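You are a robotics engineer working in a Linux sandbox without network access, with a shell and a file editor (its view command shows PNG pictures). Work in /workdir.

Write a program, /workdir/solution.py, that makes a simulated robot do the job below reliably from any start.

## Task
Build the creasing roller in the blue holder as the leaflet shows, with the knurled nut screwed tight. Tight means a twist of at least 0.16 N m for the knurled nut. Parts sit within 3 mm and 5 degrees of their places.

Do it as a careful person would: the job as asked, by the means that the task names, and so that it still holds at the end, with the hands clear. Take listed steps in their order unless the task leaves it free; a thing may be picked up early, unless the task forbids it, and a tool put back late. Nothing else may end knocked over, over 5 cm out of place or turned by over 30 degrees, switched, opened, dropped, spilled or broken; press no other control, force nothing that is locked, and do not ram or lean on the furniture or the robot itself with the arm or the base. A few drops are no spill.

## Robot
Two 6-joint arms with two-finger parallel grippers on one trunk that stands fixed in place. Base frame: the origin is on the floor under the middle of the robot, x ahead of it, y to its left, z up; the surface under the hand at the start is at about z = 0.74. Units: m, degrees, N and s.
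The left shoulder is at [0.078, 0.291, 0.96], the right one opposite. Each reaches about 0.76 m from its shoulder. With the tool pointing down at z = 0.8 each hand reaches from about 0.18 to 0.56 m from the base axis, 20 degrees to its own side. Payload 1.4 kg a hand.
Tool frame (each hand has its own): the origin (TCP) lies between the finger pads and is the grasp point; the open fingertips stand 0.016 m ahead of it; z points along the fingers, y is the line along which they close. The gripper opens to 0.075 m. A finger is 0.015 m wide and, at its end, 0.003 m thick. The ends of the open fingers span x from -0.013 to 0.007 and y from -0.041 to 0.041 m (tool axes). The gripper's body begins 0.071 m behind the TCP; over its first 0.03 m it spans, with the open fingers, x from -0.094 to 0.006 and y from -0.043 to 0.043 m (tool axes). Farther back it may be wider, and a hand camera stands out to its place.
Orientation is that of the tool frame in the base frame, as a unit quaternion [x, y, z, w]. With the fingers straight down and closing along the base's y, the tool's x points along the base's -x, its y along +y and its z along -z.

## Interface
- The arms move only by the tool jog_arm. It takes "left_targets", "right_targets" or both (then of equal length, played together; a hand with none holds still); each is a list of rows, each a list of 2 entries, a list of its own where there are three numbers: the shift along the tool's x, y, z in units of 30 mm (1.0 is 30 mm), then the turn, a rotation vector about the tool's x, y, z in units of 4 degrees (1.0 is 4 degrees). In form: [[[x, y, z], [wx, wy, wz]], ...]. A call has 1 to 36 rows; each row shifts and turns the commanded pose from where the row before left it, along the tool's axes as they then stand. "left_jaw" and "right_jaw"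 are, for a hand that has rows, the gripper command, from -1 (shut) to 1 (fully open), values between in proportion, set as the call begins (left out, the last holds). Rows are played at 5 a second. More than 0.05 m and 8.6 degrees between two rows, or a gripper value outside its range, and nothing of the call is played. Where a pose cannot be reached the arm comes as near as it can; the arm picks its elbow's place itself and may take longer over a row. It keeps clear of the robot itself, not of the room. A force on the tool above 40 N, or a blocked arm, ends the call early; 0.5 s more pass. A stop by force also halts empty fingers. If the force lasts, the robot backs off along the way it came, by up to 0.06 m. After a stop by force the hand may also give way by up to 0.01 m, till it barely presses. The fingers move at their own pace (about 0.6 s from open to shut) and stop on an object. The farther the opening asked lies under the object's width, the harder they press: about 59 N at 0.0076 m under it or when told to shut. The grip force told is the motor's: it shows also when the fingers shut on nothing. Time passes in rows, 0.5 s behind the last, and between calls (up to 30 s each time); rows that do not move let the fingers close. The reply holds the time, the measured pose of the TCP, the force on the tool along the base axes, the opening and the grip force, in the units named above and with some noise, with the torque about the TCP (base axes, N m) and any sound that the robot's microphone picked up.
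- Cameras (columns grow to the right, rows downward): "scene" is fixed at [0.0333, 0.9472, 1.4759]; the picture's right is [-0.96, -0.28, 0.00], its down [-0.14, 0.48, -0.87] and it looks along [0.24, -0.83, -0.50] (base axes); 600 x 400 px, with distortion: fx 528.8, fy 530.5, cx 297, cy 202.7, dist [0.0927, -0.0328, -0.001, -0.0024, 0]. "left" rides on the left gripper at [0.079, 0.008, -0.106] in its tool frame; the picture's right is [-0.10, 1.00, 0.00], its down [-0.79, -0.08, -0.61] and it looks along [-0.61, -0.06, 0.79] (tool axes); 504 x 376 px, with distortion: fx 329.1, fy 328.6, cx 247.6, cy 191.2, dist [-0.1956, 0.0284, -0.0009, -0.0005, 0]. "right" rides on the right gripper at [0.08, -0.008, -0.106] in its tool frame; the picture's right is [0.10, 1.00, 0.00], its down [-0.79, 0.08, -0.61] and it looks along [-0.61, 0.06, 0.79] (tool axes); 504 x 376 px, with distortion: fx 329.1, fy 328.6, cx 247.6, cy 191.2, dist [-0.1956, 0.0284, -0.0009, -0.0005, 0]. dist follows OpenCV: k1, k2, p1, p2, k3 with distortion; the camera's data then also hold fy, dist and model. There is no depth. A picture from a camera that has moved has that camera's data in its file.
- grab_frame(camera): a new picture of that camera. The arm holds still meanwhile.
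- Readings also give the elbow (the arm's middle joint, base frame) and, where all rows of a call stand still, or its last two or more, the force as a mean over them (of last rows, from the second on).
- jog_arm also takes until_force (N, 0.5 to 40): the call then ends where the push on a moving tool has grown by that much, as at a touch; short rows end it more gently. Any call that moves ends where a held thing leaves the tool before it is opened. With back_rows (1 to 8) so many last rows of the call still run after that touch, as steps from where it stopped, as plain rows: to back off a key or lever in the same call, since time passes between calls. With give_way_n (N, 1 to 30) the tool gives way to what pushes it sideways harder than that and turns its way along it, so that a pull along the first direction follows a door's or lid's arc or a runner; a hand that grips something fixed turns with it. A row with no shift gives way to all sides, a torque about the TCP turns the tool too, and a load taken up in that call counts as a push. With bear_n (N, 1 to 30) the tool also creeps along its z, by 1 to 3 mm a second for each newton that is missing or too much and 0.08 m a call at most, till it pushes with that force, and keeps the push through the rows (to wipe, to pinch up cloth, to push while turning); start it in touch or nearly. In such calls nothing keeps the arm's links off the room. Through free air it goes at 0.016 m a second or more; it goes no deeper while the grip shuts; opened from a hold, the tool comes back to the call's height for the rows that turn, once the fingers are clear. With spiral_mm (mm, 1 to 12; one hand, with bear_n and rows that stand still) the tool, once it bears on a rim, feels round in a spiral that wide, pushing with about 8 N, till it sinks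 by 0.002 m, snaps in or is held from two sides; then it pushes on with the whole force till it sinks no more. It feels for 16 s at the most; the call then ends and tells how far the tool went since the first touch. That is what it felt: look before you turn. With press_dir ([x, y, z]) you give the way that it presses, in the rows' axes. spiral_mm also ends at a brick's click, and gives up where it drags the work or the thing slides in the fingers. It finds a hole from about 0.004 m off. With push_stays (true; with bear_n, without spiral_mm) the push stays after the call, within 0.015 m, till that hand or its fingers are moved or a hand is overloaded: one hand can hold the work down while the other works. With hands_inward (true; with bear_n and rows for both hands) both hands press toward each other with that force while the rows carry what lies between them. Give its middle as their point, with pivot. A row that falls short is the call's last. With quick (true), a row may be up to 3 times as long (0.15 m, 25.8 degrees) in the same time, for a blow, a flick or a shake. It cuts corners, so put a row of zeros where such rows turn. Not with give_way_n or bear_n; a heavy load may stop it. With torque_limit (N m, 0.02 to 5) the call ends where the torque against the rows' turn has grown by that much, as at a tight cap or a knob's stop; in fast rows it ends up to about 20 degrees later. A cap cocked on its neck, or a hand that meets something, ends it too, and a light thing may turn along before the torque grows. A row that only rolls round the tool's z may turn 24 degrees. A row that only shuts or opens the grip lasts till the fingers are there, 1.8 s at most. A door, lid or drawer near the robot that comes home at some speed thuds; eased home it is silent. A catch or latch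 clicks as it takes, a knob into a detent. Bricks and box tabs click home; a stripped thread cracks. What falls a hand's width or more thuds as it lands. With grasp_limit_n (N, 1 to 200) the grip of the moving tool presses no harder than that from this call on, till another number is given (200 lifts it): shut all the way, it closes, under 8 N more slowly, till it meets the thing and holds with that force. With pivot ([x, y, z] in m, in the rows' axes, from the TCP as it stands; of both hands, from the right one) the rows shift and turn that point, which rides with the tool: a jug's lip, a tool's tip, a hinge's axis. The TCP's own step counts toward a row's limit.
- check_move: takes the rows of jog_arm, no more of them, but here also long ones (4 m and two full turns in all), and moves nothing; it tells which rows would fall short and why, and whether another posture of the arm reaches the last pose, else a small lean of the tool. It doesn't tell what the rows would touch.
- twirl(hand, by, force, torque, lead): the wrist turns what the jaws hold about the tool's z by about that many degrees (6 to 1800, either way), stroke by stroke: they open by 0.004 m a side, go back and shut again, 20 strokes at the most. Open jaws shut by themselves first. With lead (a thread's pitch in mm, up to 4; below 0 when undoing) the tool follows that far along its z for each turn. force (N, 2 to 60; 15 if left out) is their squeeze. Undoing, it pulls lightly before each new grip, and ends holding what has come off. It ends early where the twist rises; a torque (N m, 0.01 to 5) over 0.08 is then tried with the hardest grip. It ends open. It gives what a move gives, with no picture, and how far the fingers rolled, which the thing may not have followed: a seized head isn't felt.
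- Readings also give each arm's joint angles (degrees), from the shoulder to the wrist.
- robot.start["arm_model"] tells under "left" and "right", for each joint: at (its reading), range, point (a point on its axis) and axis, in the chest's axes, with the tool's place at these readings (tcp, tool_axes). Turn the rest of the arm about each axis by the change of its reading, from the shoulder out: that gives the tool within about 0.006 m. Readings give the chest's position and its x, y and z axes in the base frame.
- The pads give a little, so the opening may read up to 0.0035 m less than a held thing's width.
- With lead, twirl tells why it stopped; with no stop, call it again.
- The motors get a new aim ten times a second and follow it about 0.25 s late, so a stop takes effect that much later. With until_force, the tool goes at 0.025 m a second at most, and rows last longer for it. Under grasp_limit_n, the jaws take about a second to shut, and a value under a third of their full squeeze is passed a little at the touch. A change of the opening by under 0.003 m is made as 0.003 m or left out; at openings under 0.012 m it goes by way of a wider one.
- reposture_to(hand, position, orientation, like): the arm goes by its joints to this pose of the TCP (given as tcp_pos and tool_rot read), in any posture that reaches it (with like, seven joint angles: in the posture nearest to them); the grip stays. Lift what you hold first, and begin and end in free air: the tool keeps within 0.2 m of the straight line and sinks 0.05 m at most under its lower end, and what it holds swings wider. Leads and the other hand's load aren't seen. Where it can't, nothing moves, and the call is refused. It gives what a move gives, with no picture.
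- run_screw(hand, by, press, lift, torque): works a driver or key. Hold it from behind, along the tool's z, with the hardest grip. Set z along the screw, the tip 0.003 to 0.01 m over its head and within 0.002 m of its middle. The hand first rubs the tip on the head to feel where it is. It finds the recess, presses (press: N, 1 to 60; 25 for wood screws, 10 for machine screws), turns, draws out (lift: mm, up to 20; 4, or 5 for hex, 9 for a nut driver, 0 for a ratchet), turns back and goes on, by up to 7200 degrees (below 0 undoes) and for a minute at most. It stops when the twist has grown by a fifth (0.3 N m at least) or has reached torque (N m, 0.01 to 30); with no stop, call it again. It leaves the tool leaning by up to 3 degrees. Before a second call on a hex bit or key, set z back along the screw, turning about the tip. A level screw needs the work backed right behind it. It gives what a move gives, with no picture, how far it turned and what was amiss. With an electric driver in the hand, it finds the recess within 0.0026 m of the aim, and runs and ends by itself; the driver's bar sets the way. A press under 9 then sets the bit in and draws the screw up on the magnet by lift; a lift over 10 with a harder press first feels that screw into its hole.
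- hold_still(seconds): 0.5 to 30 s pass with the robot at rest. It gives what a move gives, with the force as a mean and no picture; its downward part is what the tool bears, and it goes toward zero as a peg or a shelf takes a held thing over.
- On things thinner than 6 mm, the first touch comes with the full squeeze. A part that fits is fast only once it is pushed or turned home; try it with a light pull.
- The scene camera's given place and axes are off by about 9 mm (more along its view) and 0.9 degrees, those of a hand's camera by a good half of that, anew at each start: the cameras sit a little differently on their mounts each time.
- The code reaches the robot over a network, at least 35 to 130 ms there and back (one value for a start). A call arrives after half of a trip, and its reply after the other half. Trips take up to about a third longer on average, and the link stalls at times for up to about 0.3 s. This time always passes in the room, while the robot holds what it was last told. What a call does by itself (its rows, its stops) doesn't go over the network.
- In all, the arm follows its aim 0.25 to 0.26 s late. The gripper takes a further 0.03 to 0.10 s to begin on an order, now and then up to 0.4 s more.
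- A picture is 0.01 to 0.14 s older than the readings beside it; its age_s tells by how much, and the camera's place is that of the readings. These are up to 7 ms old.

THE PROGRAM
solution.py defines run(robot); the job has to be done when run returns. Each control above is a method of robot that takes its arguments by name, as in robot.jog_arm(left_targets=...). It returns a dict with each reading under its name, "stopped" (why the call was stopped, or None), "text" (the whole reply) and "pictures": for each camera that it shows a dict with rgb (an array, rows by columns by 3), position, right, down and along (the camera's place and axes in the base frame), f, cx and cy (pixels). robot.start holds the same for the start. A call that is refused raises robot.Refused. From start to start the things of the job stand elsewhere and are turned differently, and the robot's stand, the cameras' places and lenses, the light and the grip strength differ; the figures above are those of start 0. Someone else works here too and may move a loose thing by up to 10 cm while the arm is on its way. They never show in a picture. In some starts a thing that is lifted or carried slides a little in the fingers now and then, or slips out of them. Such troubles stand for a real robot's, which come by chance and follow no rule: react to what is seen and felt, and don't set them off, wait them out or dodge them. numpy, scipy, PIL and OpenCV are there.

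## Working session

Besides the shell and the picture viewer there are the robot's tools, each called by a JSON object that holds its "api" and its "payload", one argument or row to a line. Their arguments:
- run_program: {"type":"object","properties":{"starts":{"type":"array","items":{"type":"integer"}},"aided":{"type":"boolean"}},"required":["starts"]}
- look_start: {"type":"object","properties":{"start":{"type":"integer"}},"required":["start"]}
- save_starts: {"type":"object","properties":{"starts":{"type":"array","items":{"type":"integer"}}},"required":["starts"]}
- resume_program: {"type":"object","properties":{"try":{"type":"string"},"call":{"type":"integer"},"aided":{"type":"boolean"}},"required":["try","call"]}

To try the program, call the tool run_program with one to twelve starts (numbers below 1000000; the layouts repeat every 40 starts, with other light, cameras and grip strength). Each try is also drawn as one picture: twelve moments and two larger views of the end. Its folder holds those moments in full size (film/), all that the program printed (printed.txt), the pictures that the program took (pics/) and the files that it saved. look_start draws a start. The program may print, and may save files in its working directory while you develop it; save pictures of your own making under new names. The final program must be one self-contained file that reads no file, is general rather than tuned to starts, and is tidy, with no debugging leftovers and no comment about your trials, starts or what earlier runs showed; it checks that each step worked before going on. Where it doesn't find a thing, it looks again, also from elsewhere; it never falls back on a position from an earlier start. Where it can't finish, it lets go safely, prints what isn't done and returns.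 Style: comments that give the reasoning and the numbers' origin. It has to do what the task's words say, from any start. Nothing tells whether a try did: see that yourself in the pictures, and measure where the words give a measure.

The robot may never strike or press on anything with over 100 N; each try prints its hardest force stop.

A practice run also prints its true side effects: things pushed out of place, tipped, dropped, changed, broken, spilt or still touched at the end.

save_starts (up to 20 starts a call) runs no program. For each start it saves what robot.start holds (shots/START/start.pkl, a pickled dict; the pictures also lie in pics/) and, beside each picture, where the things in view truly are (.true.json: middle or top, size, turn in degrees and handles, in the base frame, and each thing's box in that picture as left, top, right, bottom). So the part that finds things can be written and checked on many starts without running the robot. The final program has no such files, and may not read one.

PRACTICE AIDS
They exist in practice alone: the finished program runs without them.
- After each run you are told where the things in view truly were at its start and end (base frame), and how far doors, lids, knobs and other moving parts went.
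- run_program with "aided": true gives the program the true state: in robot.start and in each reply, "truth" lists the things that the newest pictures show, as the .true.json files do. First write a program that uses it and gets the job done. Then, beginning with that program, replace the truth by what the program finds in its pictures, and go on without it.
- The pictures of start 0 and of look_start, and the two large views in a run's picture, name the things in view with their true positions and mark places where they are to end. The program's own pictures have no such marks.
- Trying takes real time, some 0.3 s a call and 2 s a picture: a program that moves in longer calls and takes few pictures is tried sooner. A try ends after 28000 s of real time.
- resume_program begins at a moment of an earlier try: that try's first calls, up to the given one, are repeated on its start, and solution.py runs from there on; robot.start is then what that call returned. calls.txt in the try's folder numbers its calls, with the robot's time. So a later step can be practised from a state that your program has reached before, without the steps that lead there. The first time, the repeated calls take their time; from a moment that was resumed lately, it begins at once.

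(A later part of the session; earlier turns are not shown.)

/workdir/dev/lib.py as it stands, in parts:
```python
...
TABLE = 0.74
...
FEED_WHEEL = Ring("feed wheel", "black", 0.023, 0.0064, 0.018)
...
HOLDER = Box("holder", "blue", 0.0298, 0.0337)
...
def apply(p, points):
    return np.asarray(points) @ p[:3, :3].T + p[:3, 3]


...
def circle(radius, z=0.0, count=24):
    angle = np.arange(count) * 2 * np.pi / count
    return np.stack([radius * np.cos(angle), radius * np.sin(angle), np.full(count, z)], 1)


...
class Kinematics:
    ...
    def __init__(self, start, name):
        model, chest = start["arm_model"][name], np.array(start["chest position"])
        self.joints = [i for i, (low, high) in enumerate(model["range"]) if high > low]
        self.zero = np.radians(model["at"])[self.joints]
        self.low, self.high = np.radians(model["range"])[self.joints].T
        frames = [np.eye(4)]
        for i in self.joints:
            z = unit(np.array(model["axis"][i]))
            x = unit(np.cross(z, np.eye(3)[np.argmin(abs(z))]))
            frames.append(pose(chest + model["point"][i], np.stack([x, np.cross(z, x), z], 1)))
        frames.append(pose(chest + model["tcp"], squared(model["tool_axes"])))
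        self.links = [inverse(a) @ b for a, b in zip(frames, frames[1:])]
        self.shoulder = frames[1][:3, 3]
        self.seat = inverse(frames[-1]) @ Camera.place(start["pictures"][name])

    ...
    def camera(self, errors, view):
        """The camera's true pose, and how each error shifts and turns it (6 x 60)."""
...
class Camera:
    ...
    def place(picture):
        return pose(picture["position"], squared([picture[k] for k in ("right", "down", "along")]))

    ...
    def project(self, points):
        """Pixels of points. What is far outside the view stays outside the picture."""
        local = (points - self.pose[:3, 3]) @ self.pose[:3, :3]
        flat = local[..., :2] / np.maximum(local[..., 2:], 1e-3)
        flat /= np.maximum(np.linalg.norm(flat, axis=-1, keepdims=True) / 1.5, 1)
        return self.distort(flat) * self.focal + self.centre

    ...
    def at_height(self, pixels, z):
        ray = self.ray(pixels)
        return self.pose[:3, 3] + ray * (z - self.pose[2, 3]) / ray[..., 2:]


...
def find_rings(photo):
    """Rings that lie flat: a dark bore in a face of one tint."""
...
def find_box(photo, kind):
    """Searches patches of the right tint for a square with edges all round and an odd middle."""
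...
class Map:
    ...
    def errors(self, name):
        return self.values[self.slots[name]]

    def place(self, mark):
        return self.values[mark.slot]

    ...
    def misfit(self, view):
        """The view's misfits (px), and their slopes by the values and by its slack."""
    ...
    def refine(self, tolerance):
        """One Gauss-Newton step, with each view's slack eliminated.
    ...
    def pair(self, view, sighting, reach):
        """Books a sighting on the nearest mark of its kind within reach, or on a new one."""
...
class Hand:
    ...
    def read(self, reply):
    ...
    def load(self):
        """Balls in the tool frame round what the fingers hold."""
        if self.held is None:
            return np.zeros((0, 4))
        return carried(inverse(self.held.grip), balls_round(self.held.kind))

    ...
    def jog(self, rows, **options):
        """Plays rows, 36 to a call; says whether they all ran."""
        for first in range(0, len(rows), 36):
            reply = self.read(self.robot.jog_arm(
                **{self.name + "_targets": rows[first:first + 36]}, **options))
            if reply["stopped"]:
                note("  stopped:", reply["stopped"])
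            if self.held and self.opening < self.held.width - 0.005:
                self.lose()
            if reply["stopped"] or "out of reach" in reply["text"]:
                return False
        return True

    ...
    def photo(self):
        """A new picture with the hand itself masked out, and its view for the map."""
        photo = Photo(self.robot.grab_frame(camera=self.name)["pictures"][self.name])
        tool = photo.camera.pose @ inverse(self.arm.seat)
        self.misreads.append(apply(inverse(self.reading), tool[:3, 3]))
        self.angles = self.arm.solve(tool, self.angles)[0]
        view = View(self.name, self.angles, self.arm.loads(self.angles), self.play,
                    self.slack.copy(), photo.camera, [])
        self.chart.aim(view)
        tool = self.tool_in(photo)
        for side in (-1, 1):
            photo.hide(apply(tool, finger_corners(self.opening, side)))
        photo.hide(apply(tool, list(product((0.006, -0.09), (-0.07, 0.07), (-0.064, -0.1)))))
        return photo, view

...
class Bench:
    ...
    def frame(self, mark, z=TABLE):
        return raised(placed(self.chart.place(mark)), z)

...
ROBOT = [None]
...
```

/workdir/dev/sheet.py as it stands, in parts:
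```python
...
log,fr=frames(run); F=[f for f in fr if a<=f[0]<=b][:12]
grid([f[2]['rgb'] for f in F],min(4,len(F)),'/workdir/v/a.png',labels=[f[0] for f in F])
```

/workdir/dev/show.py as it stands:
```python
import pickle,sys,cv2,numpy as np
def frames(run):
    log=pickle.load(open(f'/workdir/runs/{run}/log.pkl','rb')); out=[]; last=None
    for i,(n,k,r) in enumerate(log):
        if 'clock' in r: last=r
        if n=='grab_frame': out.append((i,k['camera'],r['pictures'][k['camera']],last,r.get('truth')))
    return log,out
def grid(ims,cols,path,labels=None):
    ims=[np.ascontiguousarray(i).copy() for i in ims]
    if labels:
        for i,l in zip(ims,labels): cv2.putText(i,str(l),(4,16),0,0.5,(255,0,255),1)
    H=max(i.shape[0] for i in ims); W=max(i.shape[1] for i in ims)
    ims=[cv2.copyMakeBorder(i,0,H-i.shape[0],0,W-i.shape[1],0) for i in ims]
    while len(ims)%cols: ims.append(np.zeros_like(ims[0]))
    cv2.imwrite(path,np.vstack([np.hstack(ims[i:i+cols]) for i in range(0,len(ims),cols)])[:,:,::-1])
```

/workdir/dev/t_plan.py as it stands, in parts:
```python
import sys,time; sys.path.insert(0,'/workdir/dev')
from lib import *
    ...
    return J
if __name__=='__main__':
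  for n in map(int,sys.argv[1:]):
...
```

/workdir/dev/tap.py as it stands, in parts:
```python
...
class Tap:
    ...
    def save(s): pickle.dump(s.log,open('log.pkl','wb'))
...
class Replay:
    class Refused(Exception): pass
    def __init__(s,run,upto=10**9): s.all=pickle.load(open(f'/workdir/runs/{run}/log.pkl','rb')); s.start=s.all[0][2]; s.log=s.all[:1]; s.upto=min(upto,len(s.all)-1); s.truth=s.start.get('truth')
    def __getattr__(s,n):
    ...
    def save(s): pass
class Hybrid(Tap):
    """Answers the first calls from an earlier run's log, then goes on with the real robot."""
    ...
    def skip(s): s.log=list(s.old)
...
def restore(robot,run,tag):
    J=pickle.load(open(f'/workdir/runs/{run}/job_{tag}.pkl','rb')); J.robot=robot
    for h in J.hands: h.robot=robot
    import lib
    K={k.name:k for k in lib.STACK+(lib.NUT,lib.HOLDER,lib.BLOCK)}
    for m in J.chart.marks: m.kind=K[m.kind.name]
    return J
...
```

```bash
cd /workdir; cat dev/sheet.py; ls runs/023_start7/pics | head -30 | tr '\n' ' '; cat > dev/pics.py <<'EOF'
"""pics.py RUN:CALL ... -> /workdir/v/a.png ; optional crop=x0,y0,x1,y1 zoom=n cols=n"""
import sys,pickle,numpy as np,cv2
opts=dict(a.split('=') for a in sys.argv[1:] if '=' in a); cache={}; tiles=[]; run=None
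for a in sys.argv[1:]:
    if '=' in a: continue
    if ':' in a: run,a=a.split(':')
    if run not in cache: cache[run]=pickle.load(open(f'/workdir/runs/{run}/log.pkl','rb'))
    i=int(a)
    while cache[run][i][0]!='grab_frame': i-=1
    im=np.ascontiguousarray(list(cache[run][i][2]['pictures'].values())[0]['rgb'][...,::-1])
    if 'crop' in opts: x0,y0,x1,y1=map(int,opts['crop'].split(',')); im=im[y0:y1,x0:x1]
    z=float(opts.get('zoom',1)); im=cv2.resize(im,None,fx=z,fy=z,interpolation=cv2.INTER_CUBIC)
    cv2.putText(im,f'{run} {i}',(4,14),0,0.5,(0,255,255),1); tiles.append(im)
c=int(opts.get('cols',3)); c=min(c,len(tiles))
while len(tiles)%c: tiles.append(np.zeros_like(tiles[0]))
cv2.imwrite(opts.get('out','/workdir/v/a.png'),np.vstack([np.hstack(tiles[i:i+c]) for i in range(0,len(tiles),c)]))
EOF
python3 dev/pics.py 023_start7:43 023_start20:117 123 023_start10:186 190 236 281 63 100
```

```text
from show import *
run=sys.argv[1]; a=int(sys.argv[2]); b=int(sys.argv[3]) if len(sys.argv)>3 else 10**9
log,fr=frames(run); F=[f for f in fr if a<=f[0]<=b][:12]
grid([f[2]['rgb'] for f in F],min(4,len(F)),'/workdir/v/a.png',labels=[f[0] for f in F])
000_left.json 000_left.png 000_right.json 000_right.png 000_scene.json 000_scene.png 003_left.json 003_left.png 006_left.json 006_left.png 008_left.json 008_left.png 011_left.json 011_left.png 014_left.json 014_left.png 016_left.json 016_left.png 019_left.json 019_left.png 023_right.json 023_right.png 025_right.json 025_right.png 028_right.json 028_right.png 030_right.json 030_right.png 033_right.json 033_right.png 
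```

View /workdir/v/a.png

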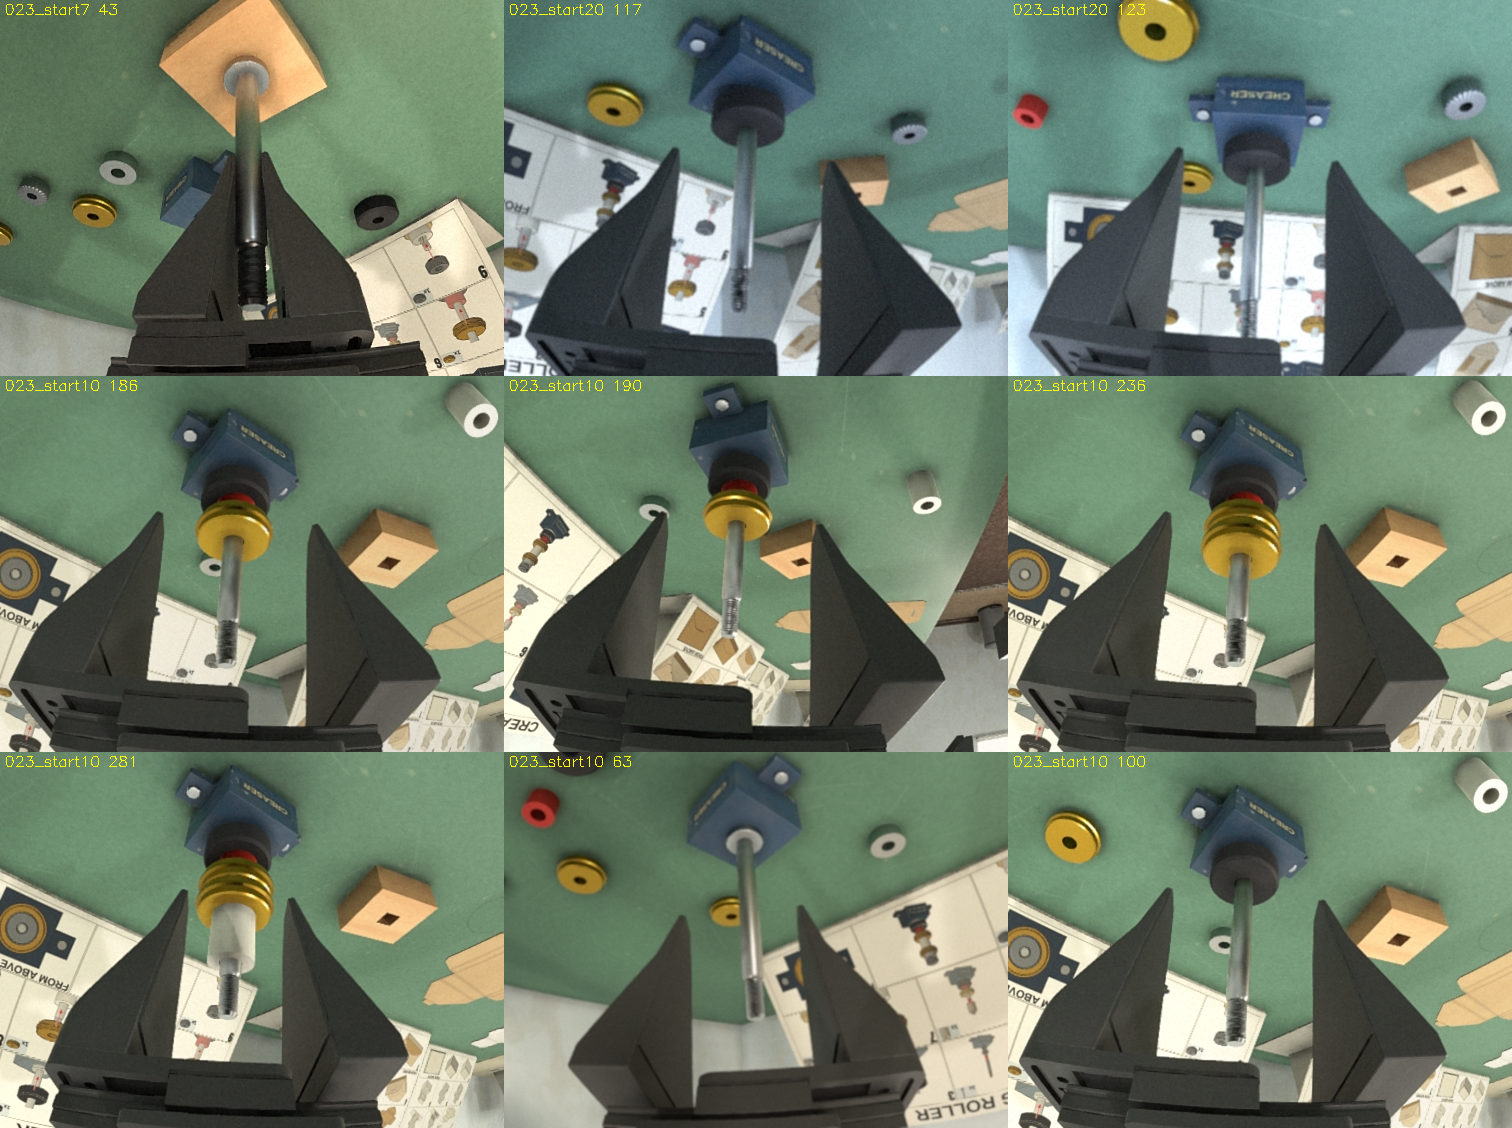

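```bash
cd /workdir; head -45 runs/023_start20/notes.txt | cut -c1-200; grep -h "tip \|on the tip\|felt\|stopped" runs/023_start{1,10}/notes.txt | cut -c1-200
```

```text
30 checkpoint 0 None
30 spindle left 1.77 25
41   grasp 0.0111
42   held [-0.27 -0.08  0.12] 12.71 0.7 at [543.29 127.05 747.7 ] [([0.554, 0.139, 0.824], 0, -128.0)]
45   held [ 0.26 -0.1   0.  ] 12.93 0.875 at [474.02 -56.22 805.81] [([0.489, -0.047, 0.882], 1, -179.0)]
48   held [-0.03 -0.04  0.  ] 12.87 0.9 at [470.48 -58.86 777.08] [([0.487, -0.049, 0.854], 0, -180.0)]
53   aimed [ 0.05 -0.09 24.48]
63   sits spindle [ 0.11 -0.11 12.83] 0.85 1.0 [([0.487, -0.05, 0.828], 0, -180.0)]
63 checkpoint 1 None
63 feed wheel right 1.91 25 None
67   not there feed wheel [ 0.58 -0.03  0.  ]
67 feed wheel right 2.7 35 [0.31 0.   0.74]
70   not there feed wheel [ 0.6  -0.01  0.  ]
70 feed wheel right 2.04 30 None
83   grasp 0.0437
84   held [-1.18 -0.96 -0.34] 6.42 0.85 at [585.77 -27.55 740.  ] [([0.594, -0.015, 0.749], 1, -32.0)]
88   held [ 0.   -0.07  0.  ] 6.48 0.95 at [454.92 -22.4  933.8 ] [([0.466, -0.014, 0.94], 1, -44.0)]
88   tip True [ 4.86 -3.04  0.  ] [479.15 -59.2  904.4 ] [([0.487, -0.05, 0.828], 0, -180.0)]
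93   held [-0.05 -0.03  0.  ] 6.48 1.0 at [481.57 -60.31 907.73] [([0.492, -0.051, 0.915], 1, -44.0)]
99   aimed [0.2  1.11 5.96]
114   down [ 0.53 -0.31] 0.085
117   sits feed wheel [ 3.05  2.28 23.37] 0.275 0.8333333333333334 [([0.487, -0.05, 0.789], 0, -44.0)]
119   sits feed wheel [ 2.18  2.4  22.79] 0.425 0.8333333333333334 [([0.487, -0.05, 0.789], 0, -44.0)]
121   sits feed wheel [ 5.19  0.2  23.42] 0.575 0.75 [([0.487, -0.05, 0.789], 0, -44.0)]
123   sits feed wheel [ 4.42 -1.78 22.94] 0.75 0.875 [([0.487, -0.05, 0.789], 0, -44.0)]
123   hunting feed wheel right
126   hunting feed wheel left
130   hunting feed wheel right
134   hunting feed wheel left
138   hunting feed wheel right
142   hunting feed wheel left
146   hunting feed wheel right
150   hunting feed wheel left
154   hunting feed wheel right
158   hunting feed wheel left
162   hunting feed wheel right
166   hunting feed wheel left
170   hunting feed wheel right
174   hunting feed wheel left
178   hunting feed wheel left
181   hunting feed wheel left
184   hunting feed wheel left
187   hunting feed wheel left
190   hunting feed wheel left
193   hunting feed wheel right
79   tip True [ 0.71 -0.82  0.  ] [485.8   1.1 904.4] [([0.487, 0.0, 0.828], 0, -90.0)]
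118   tip True [ 1.38 -0.89  0.  ] [487.08   0.1  904.4 ] [([0.487, 0.0, 0.828], 0, -90.0)]
186   tip True [-0.   -1.82  0.  ] [486.3   -1.35 904.4 ] [([0.487, 0.0, 0.828], 0, -90.0)]
201   on the tip
252   tip True [ 0.08 -0.81  0.  ] [486.92  -1.85 904.4 ] [([0.487, 0.0, 0.828], 0, -90.0)]
293   tip True [ 0.67 -0.21  0.  ] [487.66  -0.84 904.4 ] [([0.487, 0.0, 0.828], 0, -90.0)]
78   tip True [ 0.22 -0.77  0.  ] [483.25 -45.31 904.4 ] [([0.487, -0.05, 0.828], 0, -90.0)]
118   tip True [ 0.76 -0.42  0.  ] [483.72 -44.78 904.4 ] [([0.487, -0.05, 0.828], 0, -90.0)]
161   tip True [ 0.56 -0.98  0.  ] [483.77 -44.82 904.4 ] [([0.487, -0.05, 0.828], 0, -90.0)]
207   tip True [ 0.42 -1.12  0.  ] [483.91 -44.76 904.4 ] [([0.487, -0.05, 0.828], 0, -90.0)]
255   tip True [ 0.75 -0.51  0.  ] [484.25 -44.22 904.4 ] [([0.487, -0.05, 0.828], 0, -90.0)]
```

```bash
cd /workdir; cat > dev/t_diag.py <<'EOF'
import sys,time; sys.path.insert(0,'/workdir/dev')
import lib; from lib import *
from tap import *
run=sys.argv[1]; upto=int(sys.argv[2]); r=Replay(run,upto); lib.ROBOT[0]=r
lib.note=lambda *w: print(len(r.log)-1,*w); lib.mark_step=lambda *a: None
def show(J,view,tag):
    out=[]
    if view.sightings:
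        mis=np.split(J.chart.misfit(view)[0],np.cumsum([len(s.points) for _,s in view.sightings])[:-1])
        out=['%s#%d(%.2f)'%(m.kind.name[:5],J.chart.marks.index(m),np.sqrt(np.mean(e**2))) for (m,_),e in zip(view.sightings,mis)]
    print(tag,view.name,*out,'slack',np.degrees(view.slack))
def marks(J):
    for i,m in enumerate(J.chart.marks): print('   ',i,m.kind.name,J.chart.place(m)*(1e3,1e3,57.3),m.seen,'gone' if m.gone else '')
oc=Bench.survey
def survey(J):
    oc(J)
    for v in J.chart.views: show(J,v,'S')
    marks(J); lib.JOB=J
Bench.survey=survey
ol=Bench.look
def look(J,h):
    p=ol(J,h); show(J,J.chart.views[-1],len(r.log)-1); return p
Bench.look=look
try: lib.run(r)
except End as e: print('end',e)
marks(lib.JOB)
EOF
cd /tmp; python3 /workdir/dev/t_diag.py 023_start20 125 | cut -c1-220
```

```text
S left spind#0(0.16) long #1(0.03) steel#2(0.13) knurl#3(0.04) feed #4(0.04) slack [ 0.   -0.01  0.    0.01  0.   -0.01]
S left holde#5(0.14) spind#0(0.18) creas#6(0.11) knurl#3(0.01) creas#7(0.07) slack [ 0.  0.  0. -0.  0.  0.]
S left holde#5(0.23) long #1(0.07) creas#6(0.01) steel#2(0.10) knurl#3(0.06) feed #4(0.06) slack [-0.  0.  0.  0.  0.  0.]
S left long #1(0.04) knurl#3(0.02) slack [ 0.   -0.   -0.    0.   -0.01  0.  ]
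S left holde#5(0.15) long #1(0.07) knurl#3(0.02) feed #4(0.04) slack [-0.    0.01 -0.   -0.01  0.    0.01]
S left holde#5(0.26) creas#6(0.07) knurl#3(0.09) creas#7(0.09) feed #4(0.04) slack [ 0.01 -0.   -0.   -0.   -0.01  0.  ]
S left spind#0(0.19) slack [-0.01 -0.   -0.    0.    0.01  0.  ]
S right holde#5(0.22) creas#6(0.07) steel#2(0.05) creas#7(0.16) slack [-0.   -0.01 -0.01 -0.01 -0.01  0.  ]
S right holde#5(0.22) spind#0(0.18) knurl#3(0.03) short#8(0.06) creas#7(0.04) slack [-0.   -0.    0.01  0.01  0.01 -0.01]
S right creas#6(0.07) knurl#3(0.11) creas#7(0.02) feed #4(0.09) slack [-0.    0.    0.01  0.01 -0.   -0.  ]
S right creas#6(0.06) steel#2(0.05) slack [ 0.01  0.   -0.   -0.01 -0.   -0.  ]
S right holde#5(0.26) creas#6(0.14) steel#2(0.09) short#8(0.07) creas#7(0.09) feed #4(0.04) slack [-0.    0.   -0.   -0.01  0.01  0.  ]
S right spind#0(0.38) creas#6(0.02) knurl#3(0.06) feed #4(0.05) slack [ 0.  0.  0.  0. -0.  0.]
S right steel#2(0.03) short#8(0.01) creas#7(0.04) slack [-0.01  0.   -0.   -0.   -0.01  0.01]
    0 spindle block [543.94 126.93 -39.54] 5 
    1 long spacer [315.34 112.19   0.  ] 4 
    2 steel collar [ 436.58 -367.52    0.  ] 6 
    3 knurled nut [441.12  87.99   0.  ] 9 
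    4 feed wheel [578.54 -26.     0.  ] 7 
    5 holder [470.95 -59.99  -1.65] 7 
    6 creasing wheel [ 393.45 -118.74    0.  ] 8 
    7 creasing wheel [ 570.11 -130.      0.  ] 7 
    8 short spacer [ 464.25 -249.87    0.  ] 3 
30 spindle left 1.77 25
34 left holde#5(0.13) spind#0(0.20) creas#7(0.06) feed #4(0.10) slack [ 0.01  0.01  0.01  0.01 -0.   -0.  ]
36 left spind#0(0.12) feed #4(0.05) slack [-0.01  0.    0.01  0.01  0.    0.01]
41   grasp 0.0111
42 left spind#0(0.19) feed #4(0.05) slack [-0.    0.   -0.   -0.    0.01  0.01]
42   held [-0.27 -0.08  0.12] 12.71 0.7 at [543.29 127.05 747.7 ] [([0.554, 0.139, 0.824], 0, -128.0)]
45 left holde#5(0.41) creas#6(0.04) short#8(0.07) creas#7(0.02) feed #4(0.08) slack [ 0.01 -0.   -0.01 -0.01  0.01 -0.02]
45   held [ 0.26 -0.1   0.  ] 12.93 0.875 at [474.02 -56.22 805.81] [([0.489, -0.047, 0.882], 1, -179.0)]
48 left creas#6(0.08) steel#2(0.04) short#8(0.02) creas#7(0.05) feed #4(0.06) slack [-0.03 -0.    0.   -0.    0.02 -0.01]
48   held [-0.03 -0.04  0.  ] 12.87 0.9 at [470.48 -58.86 777.08] [([0.487, -0.049, 0.854], 0, -180.0)]
53   aimed [ 0.05 -0.09 24.48]
63 left holde#5(0.22) creas#6(0.04) creas#7(0.04) feed #4(0.02) slack [ 0.01 -0.01 -0.01 -0.01 -0.   -0.  ]
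63   sits spindle [ 0.11 -0.11 12.83] 0.85 1.0 [([0.487, -0.05, 0.828], 0, -180.0)]
63 feed wheel right 1.91 25 None
67 right feed #9(0.00) slack [ 0.  0.  0.  0. -0.  0.]
67   not there feed wheel [ 0.58 -0.03  0.  ]
67 feed wheel right 2.7 35 [0.31 0.   0.74]
70 right spind#0(0.20) feed #10(0.00) slack [-0.    0.01  0.01  0.   -0.01 -0.  ]
70   not there feed wheel [ 0.6  -0.01  0.  ]
70 feed wheel right 2.04 30 None
73 right spind#0(0.25) feed #11(0.00) slack [-0.06 -0.04 -0.06 -0.05  0.04  0.02]
75 right spind#0(0.22) feed #11(0.09) slack [-0.05 -0.04 -0.06 -0.04  0.05 -0.  ]
83   grasp 0.0437
84 right spind#0(0.30) slack [-0.06 -0.04 -0.04 -0.02  0.02  0.02]
84   held [-1.18 -0.96 -0.34] 6.42 0.85 at [585.77 -27.55 740.  ] [([0.594, -0.015, 0.749], 1, -32.0)]
88 right spind#0(0.44) knurl#12(0.00) slack [-0.05 -0.03 -0.02 -0.01  0.03  0.01]
88   held [ 0.   -0.07  0.  ] 6.48 0.95 at [454.92 -22.4  933.8 ] [([0.466, -0.014, 0.94], 1, -44.0)]
88   tip True [ 4.86 -3.04  0.  ] [479.15 -59.2  904.4 ] [([0.487, -0.05, 0.828], 0, -180.0)]
93 right spind#0(0.18) knurl#12(0.03) slack [-0.03 -0.01 -0.01 -0.01  0.02  0.  ]
93   held [-0.05 -0.03 -0.  ] 6.48 1.0 at [481.57 -60.31 907.73] [([0.492, -0.051, 0.915], 1, -44.0)]
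99   aimed [0.2  1.11 5.96]
114   down [ 0.53 -0.31] 0.085
117 right holde#5(0.48) spind#0(0.53) knurl#13(0.00) creas#14(0.00) slack [ 0.05  0.02  0.01  0.01 -0.01 -0.03]
117   sits feed wheel [ 3.05  2.28 23.37] 0.275 0.8333333333333334 [([0.487, -0.05, 0.789], 0, -44.0)]
119 right knurl#13(0.05) creas#14(0.14) slack [-0.06 -0.01  0.    0.    0.05 -0.01]
119   sits feed wheel [ 2.18  2.4  22.79] 0.425 0.8333333333333334 [([0.487, -0.05, 0.789], 0, -44.0)]
121 right spind#0(0.31) creas#15(0.00) creas#16(0.00) slack [-0.04 -0.01 -0.02 -0.02  0.04 -0.01]
121   sits feed wheel [ 5.19  0.2  23.42] 0.575 0.75 [([0.487, -0.05, 0.789], 0, -44.0)]
123 right spind#0(0.23) creas#15(0.22) knurl#13(0.66) short#17(0.00) slack [-0.04  0.02  0.03  0.02  0.01  0.05]
123   sits feed wheel [ 4.42 -1.78 22.94] 0.75 0.875 [([0.487, -0.05, 0.789], 0, -44.0)]
123   hunting feed wheel right
end (126, 'grab_frame')
    0 spindle block [545.47 131.35 -38.95] 17 
    1 long spacer [316.74 114.64   0.  ] 4 
    2 steel collar [ 441.74 -364.29    0.  ] 7 
    3 knurled nut [442.79  91.45   0.  ] 10 gone
    4 feed wheel [581.05 -21.49   0.  ] 13 gone
    5 holder [473.81 -56.38  -1.05] 11 
    6 creasing wheel [ 396.87 -115.69    0.  ] 12 gone
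    7 creasing wheel [ 573.47 -125.56    0.  ] 12 gone
    8 short spacer [ 468.51 -246.36    0.  ] 6 gone
    9 feed wheel [605.07 -12.44   0.  ] 1 gone
    10 feed wheel [589.07 -22.32   0.  ] 2 gone
    11 feed wheel [587.74 -24.66   0.  ] 2 gone
    12 knurled nut [447.3   87.97   0.  ] 3 gone
    13 knurled nut [449.49  89.74   0.  ] 3 
    14 creasing wheel [ 588.68 -125.73    0.  ] 3 gone
    15 creasing wheel [ 403.59 -118.39    0.  ] 2 
    16 creasing wheel [ 583.56 -125.61    0.  ] 1 
    17 short spacer [ 477.11 -251.41    0.  ] 1 
```

```bash
cd /workdir; cat > /tmp/t.py <<'EOF'
import sys,time; sys.path.insert(0,'/workdir/dev')
import lib; from lib import *
from tap import *
run='023_start20'; r=Replay(run); J=restore(r,run,'1'); log=r.all; h=J.hands[1]; tiles=[]
for n in ('left','right'):
    e=J.chart.errors(n); print(n,'zero',np.degrees(e[5:36:6]),'flex',np.degrees(e[42:48]),'play',np.degrees(e[48:54]),'seat',e[54:57]*1e3,np.degrees(e[57:]))
for i in range(64,124):
    if log[i][0]=='jog_arm': h.read(log[i][2])
    elif i in (67,70,73,75,88,117):
        r.log=log[:i]; ph,view=h.photo(); im=np.ascontiguousarray(log[i][2]['pictures']['right']['rgb'][...,::-1])
        print(i,np.degrees(h.angles),view.loads,view.play,log[i][2]['pictures']['right'].get('age_s'),h.reply['right_tcp_pos'],h.reply['right_wrist_force'])
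        for m in J.chart.marks:
            for p in ph.camera.project(apply(J.frame(m),circle(getattr(m.kind,'radius',0.01),m.kind.height))): cv2.circle(im,tuple(int(v) for v in p.round()),1,(0,0,255),-1)
        tiles.append(im)
cv2.imwrite('/workdir/v/a.png',np.vstack([np.hstack(tiles[:3]),np.hstack(tiles[3:])]))
for v in J.chart.views[7:14]: print(np.degrees(v.angles),v.loads,v.play)
EOF
python3 /tmp/t.py
```

```text
left zero [ 1.71  0.47  0.14 -1.71 -0.34 -1.69] flex [ 0.    0.04  0.03  0.33  1.18 -0.  ] play [-0.09 -0.02 -0.01 -0.01 -0.04 -0.  ] seat [-2.63 -6.34  0.64] [ 0.13  0.04 -0.14]
right zero [-0.84 -0.33 -0.08  7.04  0.05  0.46] flex [ 0.    0.08  0.04  0.53  1.09 -0.  ] play [-0.1  -0.04 -0.01 -0.   -0.04 -0.02] seat [-0.97 -2.24  9.14] [-0.56  0.3  -0.12]
67 [ 28.45  69.    36.42  43.89  84.24 -14.46] [ 0.   12.99  5.74  0.91  0.05  0.  ] [ 1.  1. -1. -1. -1.  1.] 0.036 [0.5892, -0.0072, 0.8179] [-5.3, -2.9, -0.8]
70 [ 26.59  68.85  39.4   34.66  72.55 -27.93] [ 0.   13.09  5.84  1.03  0.14  0.  ] [-1.    0.17  1.   -1.   -1.   -1.  ] 0.031 [0.6109, 0.0088, 0.8212] [0.1, 0.3, 0.3]
73 [ 27.72  63.43  48.04  32.    82.64 -14.2 ] [ 0.   12.76  5.81  1.03  0.06  0.  ] [ 1. -1.  1. -1.  1.  1.] 0.023 [0.6003, -0.0044, 0.8267] [4.5, 1.1, -0.7]
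75 [ 28.29  64.14  52.48  26.8   82.78 -14.26] [ 0.   12.73  5.74  1.03  0.06  0.  ] [ 1.    1.    1.   -1.    1.    0.15] 0.023 [0.5947, -0.001, 0.8001] [0.8, 0.6, 0.1]
88 [38.04 26.42 80.4  35.74 94.11  6.08] [ 0.    9.33  5.87  1.05 -0.03  0.  ] [ 1. -1. -1. -1.  1.  1.] 0.029 [0.459, 0.0025, 0.9649] [1.8, 1.1, 1.5]
117 [ 31.97  20.33 109.41  13.96  90.39   0.71] [ 0.    8.07  5.37  1.03 -0.    0.  ] [ 0.77 -1.    1.    1.    1.    1.  ] 0.02 [0.438, -0.0648, 0.8769] [0.7, 1.2, -0.3]
[ 26.45   4.41 102.    73.25  90.02  11.86] [ 0.    5.58  4.98  0.16 -0.    0.  ] [ 1.  1. -1. -1.  1.  1.]
[17.67 28.59 69.17 71.02 90.34  2.49] [ 0.    8.97  5.25  0.45 -0.    0.  ] [-1.  1. -1. -1.  1. -1.]
[ 28.91  26.24  73.26  73.52  82.98 -45.14] [0.   8.59 5.15 0.34 0.07 0.  ] [ 1. -1.  1.  1. -1. -1.]
[  2.45  14.44  92.35  73.26  99.74 -87.89] [ 0.    6.91  4.97  0.15 -0.1  -0.  ] [-1. -1.  1. -1.  1. -1.]
[26.94 11.82 92.99 74.67 90.33 71.66] [ 0.    6.58  4.99  0.17 -0.   -0.  ] [ 1. -1.  1.  1. -1.  1.]
[ 29.12  31.12  71.82  71.05  70.85 104.8 ] [ 0.    9.15  5.14  0.31  0.19 -0.  ] [ 1.  1. -1. -1. -1.  1.]
[-5.68 25.77 81.1  75.56 70.05 83.88] [ 0.    8.29  4.91  0.09  0.2  -0.  ] [-1. -1.  1.  1. -1. -1.]
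```

View /workdir/v/a.png

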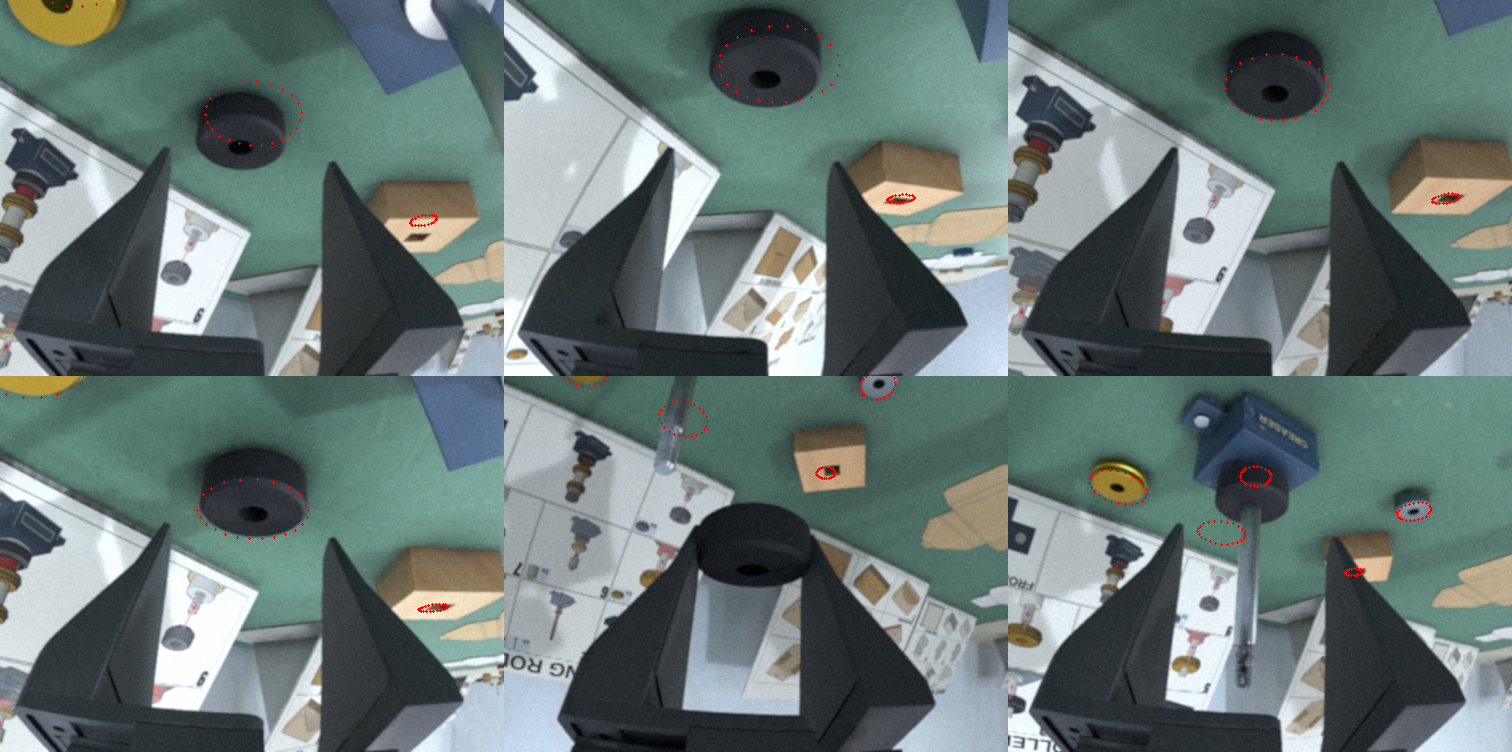

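```bash
cd /workdir; cat > dev/refit.py <<'EOF'
import sys,time; sys.path.insert(0,'/workdir/dev')
import lib; from lib import *
from tap import *
lib.note=lambda *w: None
def gather(run,upto=10**9):
    """all views of a run with sightings paired to the survey's marks (only marks whose things have not moved)"""
    r=Replay(run); J=restore(r,run,'0'); log=r.all; C=J.chart; n0=len(C.views); marks=list(C.marks)
    first=[i for i,l in enumerate(log) if l[0]=='grab_frame'][n0-1]
    return r,J,log,first
def pr(J):
  for n in ('left','right'):
    e=J.chart.errors(n); print(n,'zero',np.degrees(e[5:36:6]),'flex',np.degrees(e[42:48]),'play',np.degrees(e[48:54]),'seat',e[54:57]*1e3,np.degrees(e[57:]),'tips',[len(t) for t in J.chart.tips[n]])
def show(J,view,tag):
    out=[]
    if view.sightings:
        mis=np.split(J.chart.misfit(view)[0],np.cumsum([len(s.points) for _,s in view.sightings])[:-1])
        out=['%s#%d(%.2f)'%(m.kind.name[:5],J.chart.marks.index(m),np.sqrt(np.mean(e**2))) for (m,_),e in zip(view.sightings,mis)]
    print(tag,view.name,*out,'slack',np.degrees(view.slack))
if __name__=='__main__':
    run=sys.argv[1]; r,J,log,first=gather(run); pr(J); C=J.chart; tags=['S']*len(C.views)
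    for i in range(first+1,min(int(sys.argv[2]),len(log))):
        if log[i][0]=='jog_arm':
            for h in J.hands:
                if h.name+'_targets' in log[i][1]: h.read(log[i][2])
        else:
            h=[h for h in J.hands if h.name==log[i][1]['camera']][0]; h.slack=np.zeros(6)
            r.log=log[:i]; ph,view=h.photo()
            ss=find_rings(ph)+[s for s in (find_box(ph,HOLDER),) if s]
            for s in ss:
                p=view.camera.at_height(s.middle,TABLE+s.kind.height)[:2]
                if s.kind is FEED_WHEEL and i>80: continue
                if any(np.linalg.norm(C.place(m)[:2]-p)<0.04 for m in J.marks(s.kind)): C.pair(view,s,0.04)
            C.views.append(view); tags.append(i)
    for t in (30,10,3,3,1,1,0,0): C.refine(t)
    pr(J)
    for t,v in zip(tags,C.views):
        if v.name=='right': show(J,v,t)
EOF
cd /tmp; python3 /workdir/dev/refit.py 023_start20 160 | cut -c1-200
```

```text
left zero [ 1.49 -0.33  0.03 -1.36 -0.4  -1.62] flex [ 0.    0.05  0.03  0.34  1.27 -0.  ] play [-0.11 -0.02 -0.01 -0.01 -0.04 -0.  ] seat [-2.54 -6.38  0.68] [ 0.11  0.01 -0.15] tips [5, 7]
right zero [-0.83 -0.27 -0.08  6.99  0.07  0.47] flex [ 0.    0.08  0.04  0.52  1.11 -0.  ] play [-0.11 -0.04 -0.01 -0.01 -0.04 -0.02] seat [-0.99 -2.28  9.14] [-0.58  0.31 -0.12] tips [6, 5]
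left zero [ 1.65  0.38  0.17 -1.73 -0.51 -1.64] flex [ 0.    0.03  0.04  0.33  1.06 -0.  ] play [-0.08 -0.02 -0.01 -0.   -0.04 -0.01] seat [-2.61 -6.35  0.65] [ 0.12  0.04 -0.14] tips [5, 7]
right zero [-0.27  1.67 -1.19  7.29  0.27  0.42] flex [ 0.    0.03 -0.02  0.38  0.96 -0.  ] play [-0.14 -0.02 -0.03  0.    0.01 -0.03] seat [-1.04 -2.36  9.08] [-0.62  0.33 -0.12] tips [6, 5]
S right holde#5(0.23) creas#6(0.06) steel#2(0.22) creas#7(0.25) slack [ 0.    0.01 -0.   -0.02 -0.01 -0.  ]
S right holde#5(0.23) spind#0(0.18) knurl#3(0.04) short#8(0.41) creas#7(0.01) slack [-0.02 -0.04 -0.03 -0.01 -0.02  0.02]
S right creas#6(0.10) knurl#3(0.06) creas#7(0.03) feed #4(0.15) slack [-0.02 -0.   -0.01 -0.02  0.03 -0.01]
S right creas#6(0.17) steel#2(0.16) slack [ 0.01  0.   -0.01 -0.02 -0.    0.01]
S right holde#5(0.27) creas#6(0.22) steel#2(0.19) short#8(0.13) creas#7(0.11) feed #4(0.06) slack [-0.02  0.02  0.01 -0.01  0.03 -0.  ]
S right spind#0(0.39) creas#6(0.04) knurl#3(0.14) feed #4(0.05) slack [-0.01 -0.02 -0.03 -0.02 -0.    0.01]
S right steel#2(0.13) short#8(0.09) creas#7(0.14) slack [-0.   -0.02 -0.01  0.   -0.02  0.01]
67 right feed #4(16.34) slack [ 0.21  0.08  0.07  0.05 -0.07  0.02]
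70 right feed #4(0.23) slack [ 0.05  0.14  0.12  0.07 -0.01  0.01]
73 right feed #4(0.10) slack [-0.1  -0.05 -0.05 -0.03  0.04 -0.01]
75 right feed #4(0.12) slack [-0.15 -0.11 -0.1  -0.06  0.05 -0.02]
84 right slack [0. 0. 0. 0. 0. 0.]
88 right knurl#3(0.05) slack [-0.04 -0.04 -0.05 -0.04  0.02  0.  ]
93 right knurl#3(0.01) slack [-0.   -0.02 -0.02 -0.01 -0.    0.01]
117 right knurl#3(0.13) creas#7(0.19) slack [ 0.1   0.03  0.04  0.02 -0.07  0.  ]
119 right knurl#3(0.05) creas#7(0.15) slack [-0.02  0.02  0.03  0.02  0.    0.01]
121 right creas#6(0.03) creas#7(0.11) slack [-0.04 -0.01 -0.03 -0.03  0.03 -0.01]
123 right creas#6(0.16) knurl#3(0.10) short#8(0.11) slack [-0.02 -0.02 -0.01  0.    0.02  0.  ]
126 right creas#6(0.03) knurl#3(0.09) slack [-0.01 -0.01 -0.    0.    0.    0.  ]
134 right creas#6(0.09) knurl#3(0.11) creas#7(0.08) slack [ 0.04 -0.02 -0.01 -0.   -0.01 -0.01]
142 right creas#6(0.09) steel#2(0.06) short#8(0.15) slack [ 0.01  0.01  0.02  0.01  0.   -0.01]
150 right creas#6(0.17) steel#2(0.04) creas#7(0.21) slack [ 0.02  0.03  0.05  0.05  0.   -0.01]
158 right creas#6(0.23) steel#2(0.04) knurl#3(0.53) short#8(0.15) slack [ 0.01  0.02  0.03  0.03  0.01 -0.01]
```

```bash
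cd /workdir; sed -i 's/if s.kind is FEED_WHEEL and i>80: continue/if s.kind is FEED_WHEEL and (i>80 or i==67): continue/' dev/refit.py; cd /tmp; python3 /workdir/dev/refit.py 023_start20 160 | cut -c1-200; cat > /workdir/solution.py <<'EOF'
import sys; sys.path.insert(0,'/workdir/dev')
from lib import *
from tap import *
def run(robot):
    robot=Hybrid(robot,'023_start20',66); robot.skip()
    try:
        print(robot.log[-1][2]['text'])
        robot.grab_frame(camera='right'); robot.grab_frame(camera='scene')
        print(robot.hold_still(seconds=2)['text']); robot.grab_frame(camera='right')
    finally: robot.save()
EOF
```

```text
left zero [ 1.49 -0.33  0.03 -1.36 -0.4  -1.62] flex [ 0.    0.05  0.03  0.34  1.27 -0.  ] play [-0.11 -0.02 -0.01 -0.01 -0.04 -0.  ] seat [-2.54 -6.38  0.68] [ 0.11  0.01 -0.15] tips [5, 7]
right zero [-0.83 -0.27 -0.08  6.99  0.07  0.47] flex [ 0.    0.08  0.04  0.52  1.11 -0.  ] play [-0.11 -0.04 -0.01 -0.01 -0.04 -0.02] seat [-0.99 -2.28  9.14] [-0.58  0.31 -0.12] tips [6, 5]
left zero [ 1.65  0.37  0.18 -1.75 -0.48 -1.65] flex [ 0.    0.04  0.04  0.34  1.07 -0.  ] play [-0.08 -0.02 -0.01 -0.01 -0.04 -0.01] seat [-2.6  -6.35  0.66] [ 0.12  0.03 -0.14] tips [5, 7]
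right zero [-0.47  1.43 -1.06  7.29  0.21  0.44] flex [ 0.    0.03 -0.01  0.41  0.84  0.  ] play [-0.16 -0.01  0.01 -0.02 -0.01 -0.04] seat [-0.96 -2.37  9.1 ] [-0.62  0.3  -0.12] tips [6, 5]
S right holde#5(0.23) creas#6(0.04) steel#2(0.07) creas#7(0.19) slack [-0.02  0.01 -0.   -0.01  0.01  0.01]
S right holde#5(0.22) spind#0(0.19) knurl#3(0.05) short#8(0.24) creas#7(0.02) slack [-0.02 -0.04 -0.03 -0.01 -0.    0.01]
S right creas#6(0.13) knurl#3(0.07) creas#7(0.04) feed #4(0.12) slack [-0.   -0.   -0.01 -0.01  0.01 -0.01]
S right creas#6(0.16) steel#2(0.09) slack [ 0.01  0.   -0.01 -0.03  0.    0.01]
S right holde#5(0.27) creas#6(0.12) steel#2(0.13) short#8(0.03) creas#7(0.06) feed #4(0.11) slack [-0.02  0.   -0.   -0.01  0.02  0.  ]
S right spind#0(0.41) creas#6(0.05) knurl#3(0.07) feed #4(0.03) slack [ 0.01 -0.02 -0.03 -0.02 -0.01 -0.01]
S right steel#2(0.06) short#8(0.03) creas#7(0.10) slack [-0.   -0.02 -0.02 -0.01 -0.02  0.01]
67 right slack [0. 0. 0. 0. 0. 0.]
70 right feed #4(0.15) slack [ 0.1   0.17  0.15  0.1  -0.03  0.02]
73 right feed #4(0.02) slack [-0.02 -0.02 -0.02 -0.01  0.01 -0.  ]
75 right feed #4(0.07) slack [-0.07 -0.09 -0.07 -0.04  0.02 -0.01]
84 right slack [0. 0. 0. 0. 0. 0.]
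88 right knurl#3(0.07) slack [-0.03 -0.03 -0.05 -0.04  0.02  0.01]
93 right knurl#3(0.05) slack [-0.02 -0.03 -0.04 -0.03  0.01  0.01]
117 right knurl#3(0.05) creas#7(0.09) slack [ 0.1   0.02  0.02  0.01 -0.07  0.  ]
119 right knurl#3(0.02) creas#7(0.05) slack [-0.03  0.01  0.01  0.01  0.01  0.01]
121 right creas#6(0.06) creas#7(0.03) slack [-0.06  0.   -0.03 -0.03  0.04 -0.01]
123 right creas#6(0.02) knurl#3(0.03) short#8(0.06) slack [ 0.   -0.01  0.    0.01  0.01 -0.01]
126 right creas#6(0.07) knurl#3(0.02) slack [-0.01 -0.01  0.    0.01  0.01 -0.  ]
134 right creas#6(0.07) knurl#3(0.15) creas#7(0.07) slack [ 0.05 -0.01 -0.01  0.   -0.03 -0.01]
142 right creas#6(0.09) steel#2(0.01) short#8(0.12) slack [ 0.02  0.02  0.03  0.03 -0.   -0.01]
150 right creas#6(0.10) steel#2(0.10) creas#7(0.11) slack [ 0.02  0.03  0.06  0.05 -0.01 -0.  ]
158 right creas#6(0.12) steel#2(0.05) knurl#3(0.22) short#8(0.11) slack [ 0.01  0.04  0.04  0.02  0.01 -0.01]
```

{"api": "resume_program", "payload": {
  "try": "023_start20",
  "call": 66
}}

```text
start 20: the program ran to its end; ended at 132 s after 4 calls; force stops 0; side effects: none; picture: runs/024_start20/film.png
truly, at the start (base frame, m): steel spindle middle [0.554, 0.139, 0.824], turned -128.0 degrees; feed wheel middle [0.593, -0.013, 0.749], turned -32.0 degrees; short spacer middle [0.486, -0.24, 0.748], turned 53.0 degrees; creasing wheel middle [0.411, -0.111, 0.747], turned -89.0 degrees; long spacer middle [0.326, 0.117, 0.756], turned 139.0 degrees; creasing wheel middle [0.588, -0.117, 0.747], turned -144.0 degrees; steel collar middle [0.462, -0.358, 0.746], turned 175.0 degrees; knurled nut middle [0.453, 0.097, 0.747], turned 166.0 degrees; spindle block middle [0.554, 0.139, 0.755], turned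 -128.0 degrees; gusset envelope right flap middle [0.449, 0.331, 0.741], turned to -0.0 degrees (shut 90.0, open 0.0); gusset envelope right gusset middle [0.449, 0.36, 0.741], turned to -0.0 degrees (shut 90.0, open 0.0); gusset envelope bottom flap middle [0.333, 0.45, 0.741], turned to 0.0 degrees (shut 90.0, open 0.0); gusset envelope bottom gusset middle [0.381, 0.45, 0.741], turned to 0.0 degrees (shut 90.0, open 0.0); gusset envelope middle [0.449, 0.45, 0.741], turned -90.0 degrees; leaflet middle [0.763, -0.113, 0.873], turned -95.0 degrees
truly, at the end (base frame, m): steel spindle middle [0.487, -0.05, 0.828], turned -180.0 degrees; feed wheel middle [0.593, -0.013, 0.749], turned -32.0 degrees; short spacer middle [0.486, -0.24, 0.748], turned 53.0 degrees; creasing wheel middle [0.411, -0.111, 0.747], turned -89.0 degrees; long spacer middle [0.326, 0.117, 0.756], turned 139.0 degrees; creasing wheel middle [0.588, -0.117, 0.747], turned -144.0 degrees; steel collar middle [0.462, -0.358, 0.746], turned 175.0 degrees; knurled nut middle [0.453, 0.097, 0.747], turned 166.0 degrees; spindle block middle [0.55, 0.142, 0.755], turned -128.0 degrees; leaflet middle [0.763, -0.113, 0.873], turned -95.0 degrees; gusset envelope bottom flap middle [0.333, 0.45, 0.741], turned to 0.0 degrees (shut 90.0, open 0.0); gusset envelope bottom gusset middle [0.381, 0.45, 0.741], turned to 0.0 degrees (shut 90.0, open 0.0); gusset envelope right gusset middle [0.449, 0.36, 0.741], turned to -0.0 degrees (shut 90.0, open 0.0); gusset envelope right flap middle [0.449, 0.331, 0.741], turned to -0.0 degrees (shut 90.0, open 0.0); gusset envelope middle [0.449, 0.45, 0.741], turned -90.0 degrees; gusset envelope left gusset middle [0.449, 0.54, 0.741], turned to -0.0 degrees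 (shut 90.0, open 0.0)
truly, parts that move: gusset envelope right flap turns from 90 (shut) to 0 (open) degrees: -0 at the start, -0 to -0 on the way, -0 at the end; gusset envelope right gusset turns from 90 (shut) to 0 (open) degrees: -0 at the start, -0 to -0 on the way, -0 at the end; gusset envelope bottom flap turns from 90 (shut) to 0 (open) degrees: 0 at the start, 0 to 0 on the way, 0 at the end; gusset envelope bottom gusset turns from 90 (shut) to 0 (open) degrees: 0 at the start, 0 to 0 on the way, 0 at the end; gusset envelope top gusset turns from 90 (shut) to 0 (open) degrees: 0 at the start, 0 to 0 on the way, 0 at the end; gusset envelope top flap turns from 90 (shut) to 0 (open) degrees: 0 at the start, 0 to 0 on the way, 0 at the end; gusset envelope tab turns from 90 (shut) to 0 (open) degrees: 0 at the start, 0 to 0 on the way, 0 at the end; gusset envelope left gusset turns from 90 (shut) to 0 (open) degrees: -0 at the start, -0 to -0 on the way, -0 at the end
clock: 129.2
left_tcp_pos: [0.2538, 0.3797, 0.9966]
left_tool_rot: [-0.03, 0.999, -0.007, -0.013]
left_wrist_force: [0.4, 1.0, 0.5]
left_mean force: [0.83, 0.17, -0.14]
left_ft_torque: [0.0, 0.0, 0.0]
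left_opening: 0.05
left_gripper_force: 0.1
left_joint angles: [-19.4, -3.0, 0.0, 104.0, 80.6, 89.6, -16.0]
left_elbow: [0.0658, 0.3018, 1.2241]
right_tcp_pos: [0.5892, -0.0072, 0.8179]
right_tool_rot: [-0.365, 0.892, 0.08, 0.256]
right_wrist_force: [-5.3, -2.9, -0.8]
right_mean force: [-6.12, -2.95, -0.69]
right_ft_torque: [0.02, -0.03, -0.02]
right_opening: 0.0659
right_gripper_force: 0.0
right_joint angles: [28.4, 69.1, 0.0, 36.4, 43.9, 84.2, -14.5]
right_elbow: [0.2937, -0.1727, 1.0538]
right joints allow a turn about the tool's z of: [130.0, -100.0]
chest position: [-0.0001, -0.0, 0.9601]
chest axes: [[1.0, 0.0, 0.0], [0.0, 1.0, 0.0], [0.0, 0.0, 1.0]]
clock: 132.1
left_tcp_pos: [0.2535, 0.3798, 0.9968]
left_tool_rot: [-0.03, 0.999, -0.007, -0.013]
left_wrist_force: [0.8, -0.4, 1.3]
left_mean force: [0.68, -0.26, 0.25]
left_ft_torque: [-0.02, 0.01, -0.02]
left_opening: 0.05
left_gripper_force: 0.1
left_joint angles: [-19.4, -3.0, 0.0, 104.0, 80.7, 89.6, -16.0]
left_elbow: [0.066, 0.302, 1.224]
right_tcp_pos: [0.5908, -0.0062, 0.8207]
right_tool_rot: [-0.365, 0.89, 0.081, 0.26]
right_wrist_force: [-3.7, -1.5, -0.4]
right_mean force: [-4.55, -2.53, -0.49]
right_ft_torque: [0.04, -0.04, 0.02]
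right_opening: 0.0659
right_gripper_force: 0.1
right_joint angles: [28.4, 69.1, 0.0, 35.9, 43.9, 84.2, -14.5]
right_elbow: [0.294, -0.1729, 1.0539]
chest position: [-0.0001, -0.0, 0.9601]
chest axes: [[1.0, 0.0, 0.0], [0.0, 1.0, 0.0], [0.0, 0.0, 1.0]]
```

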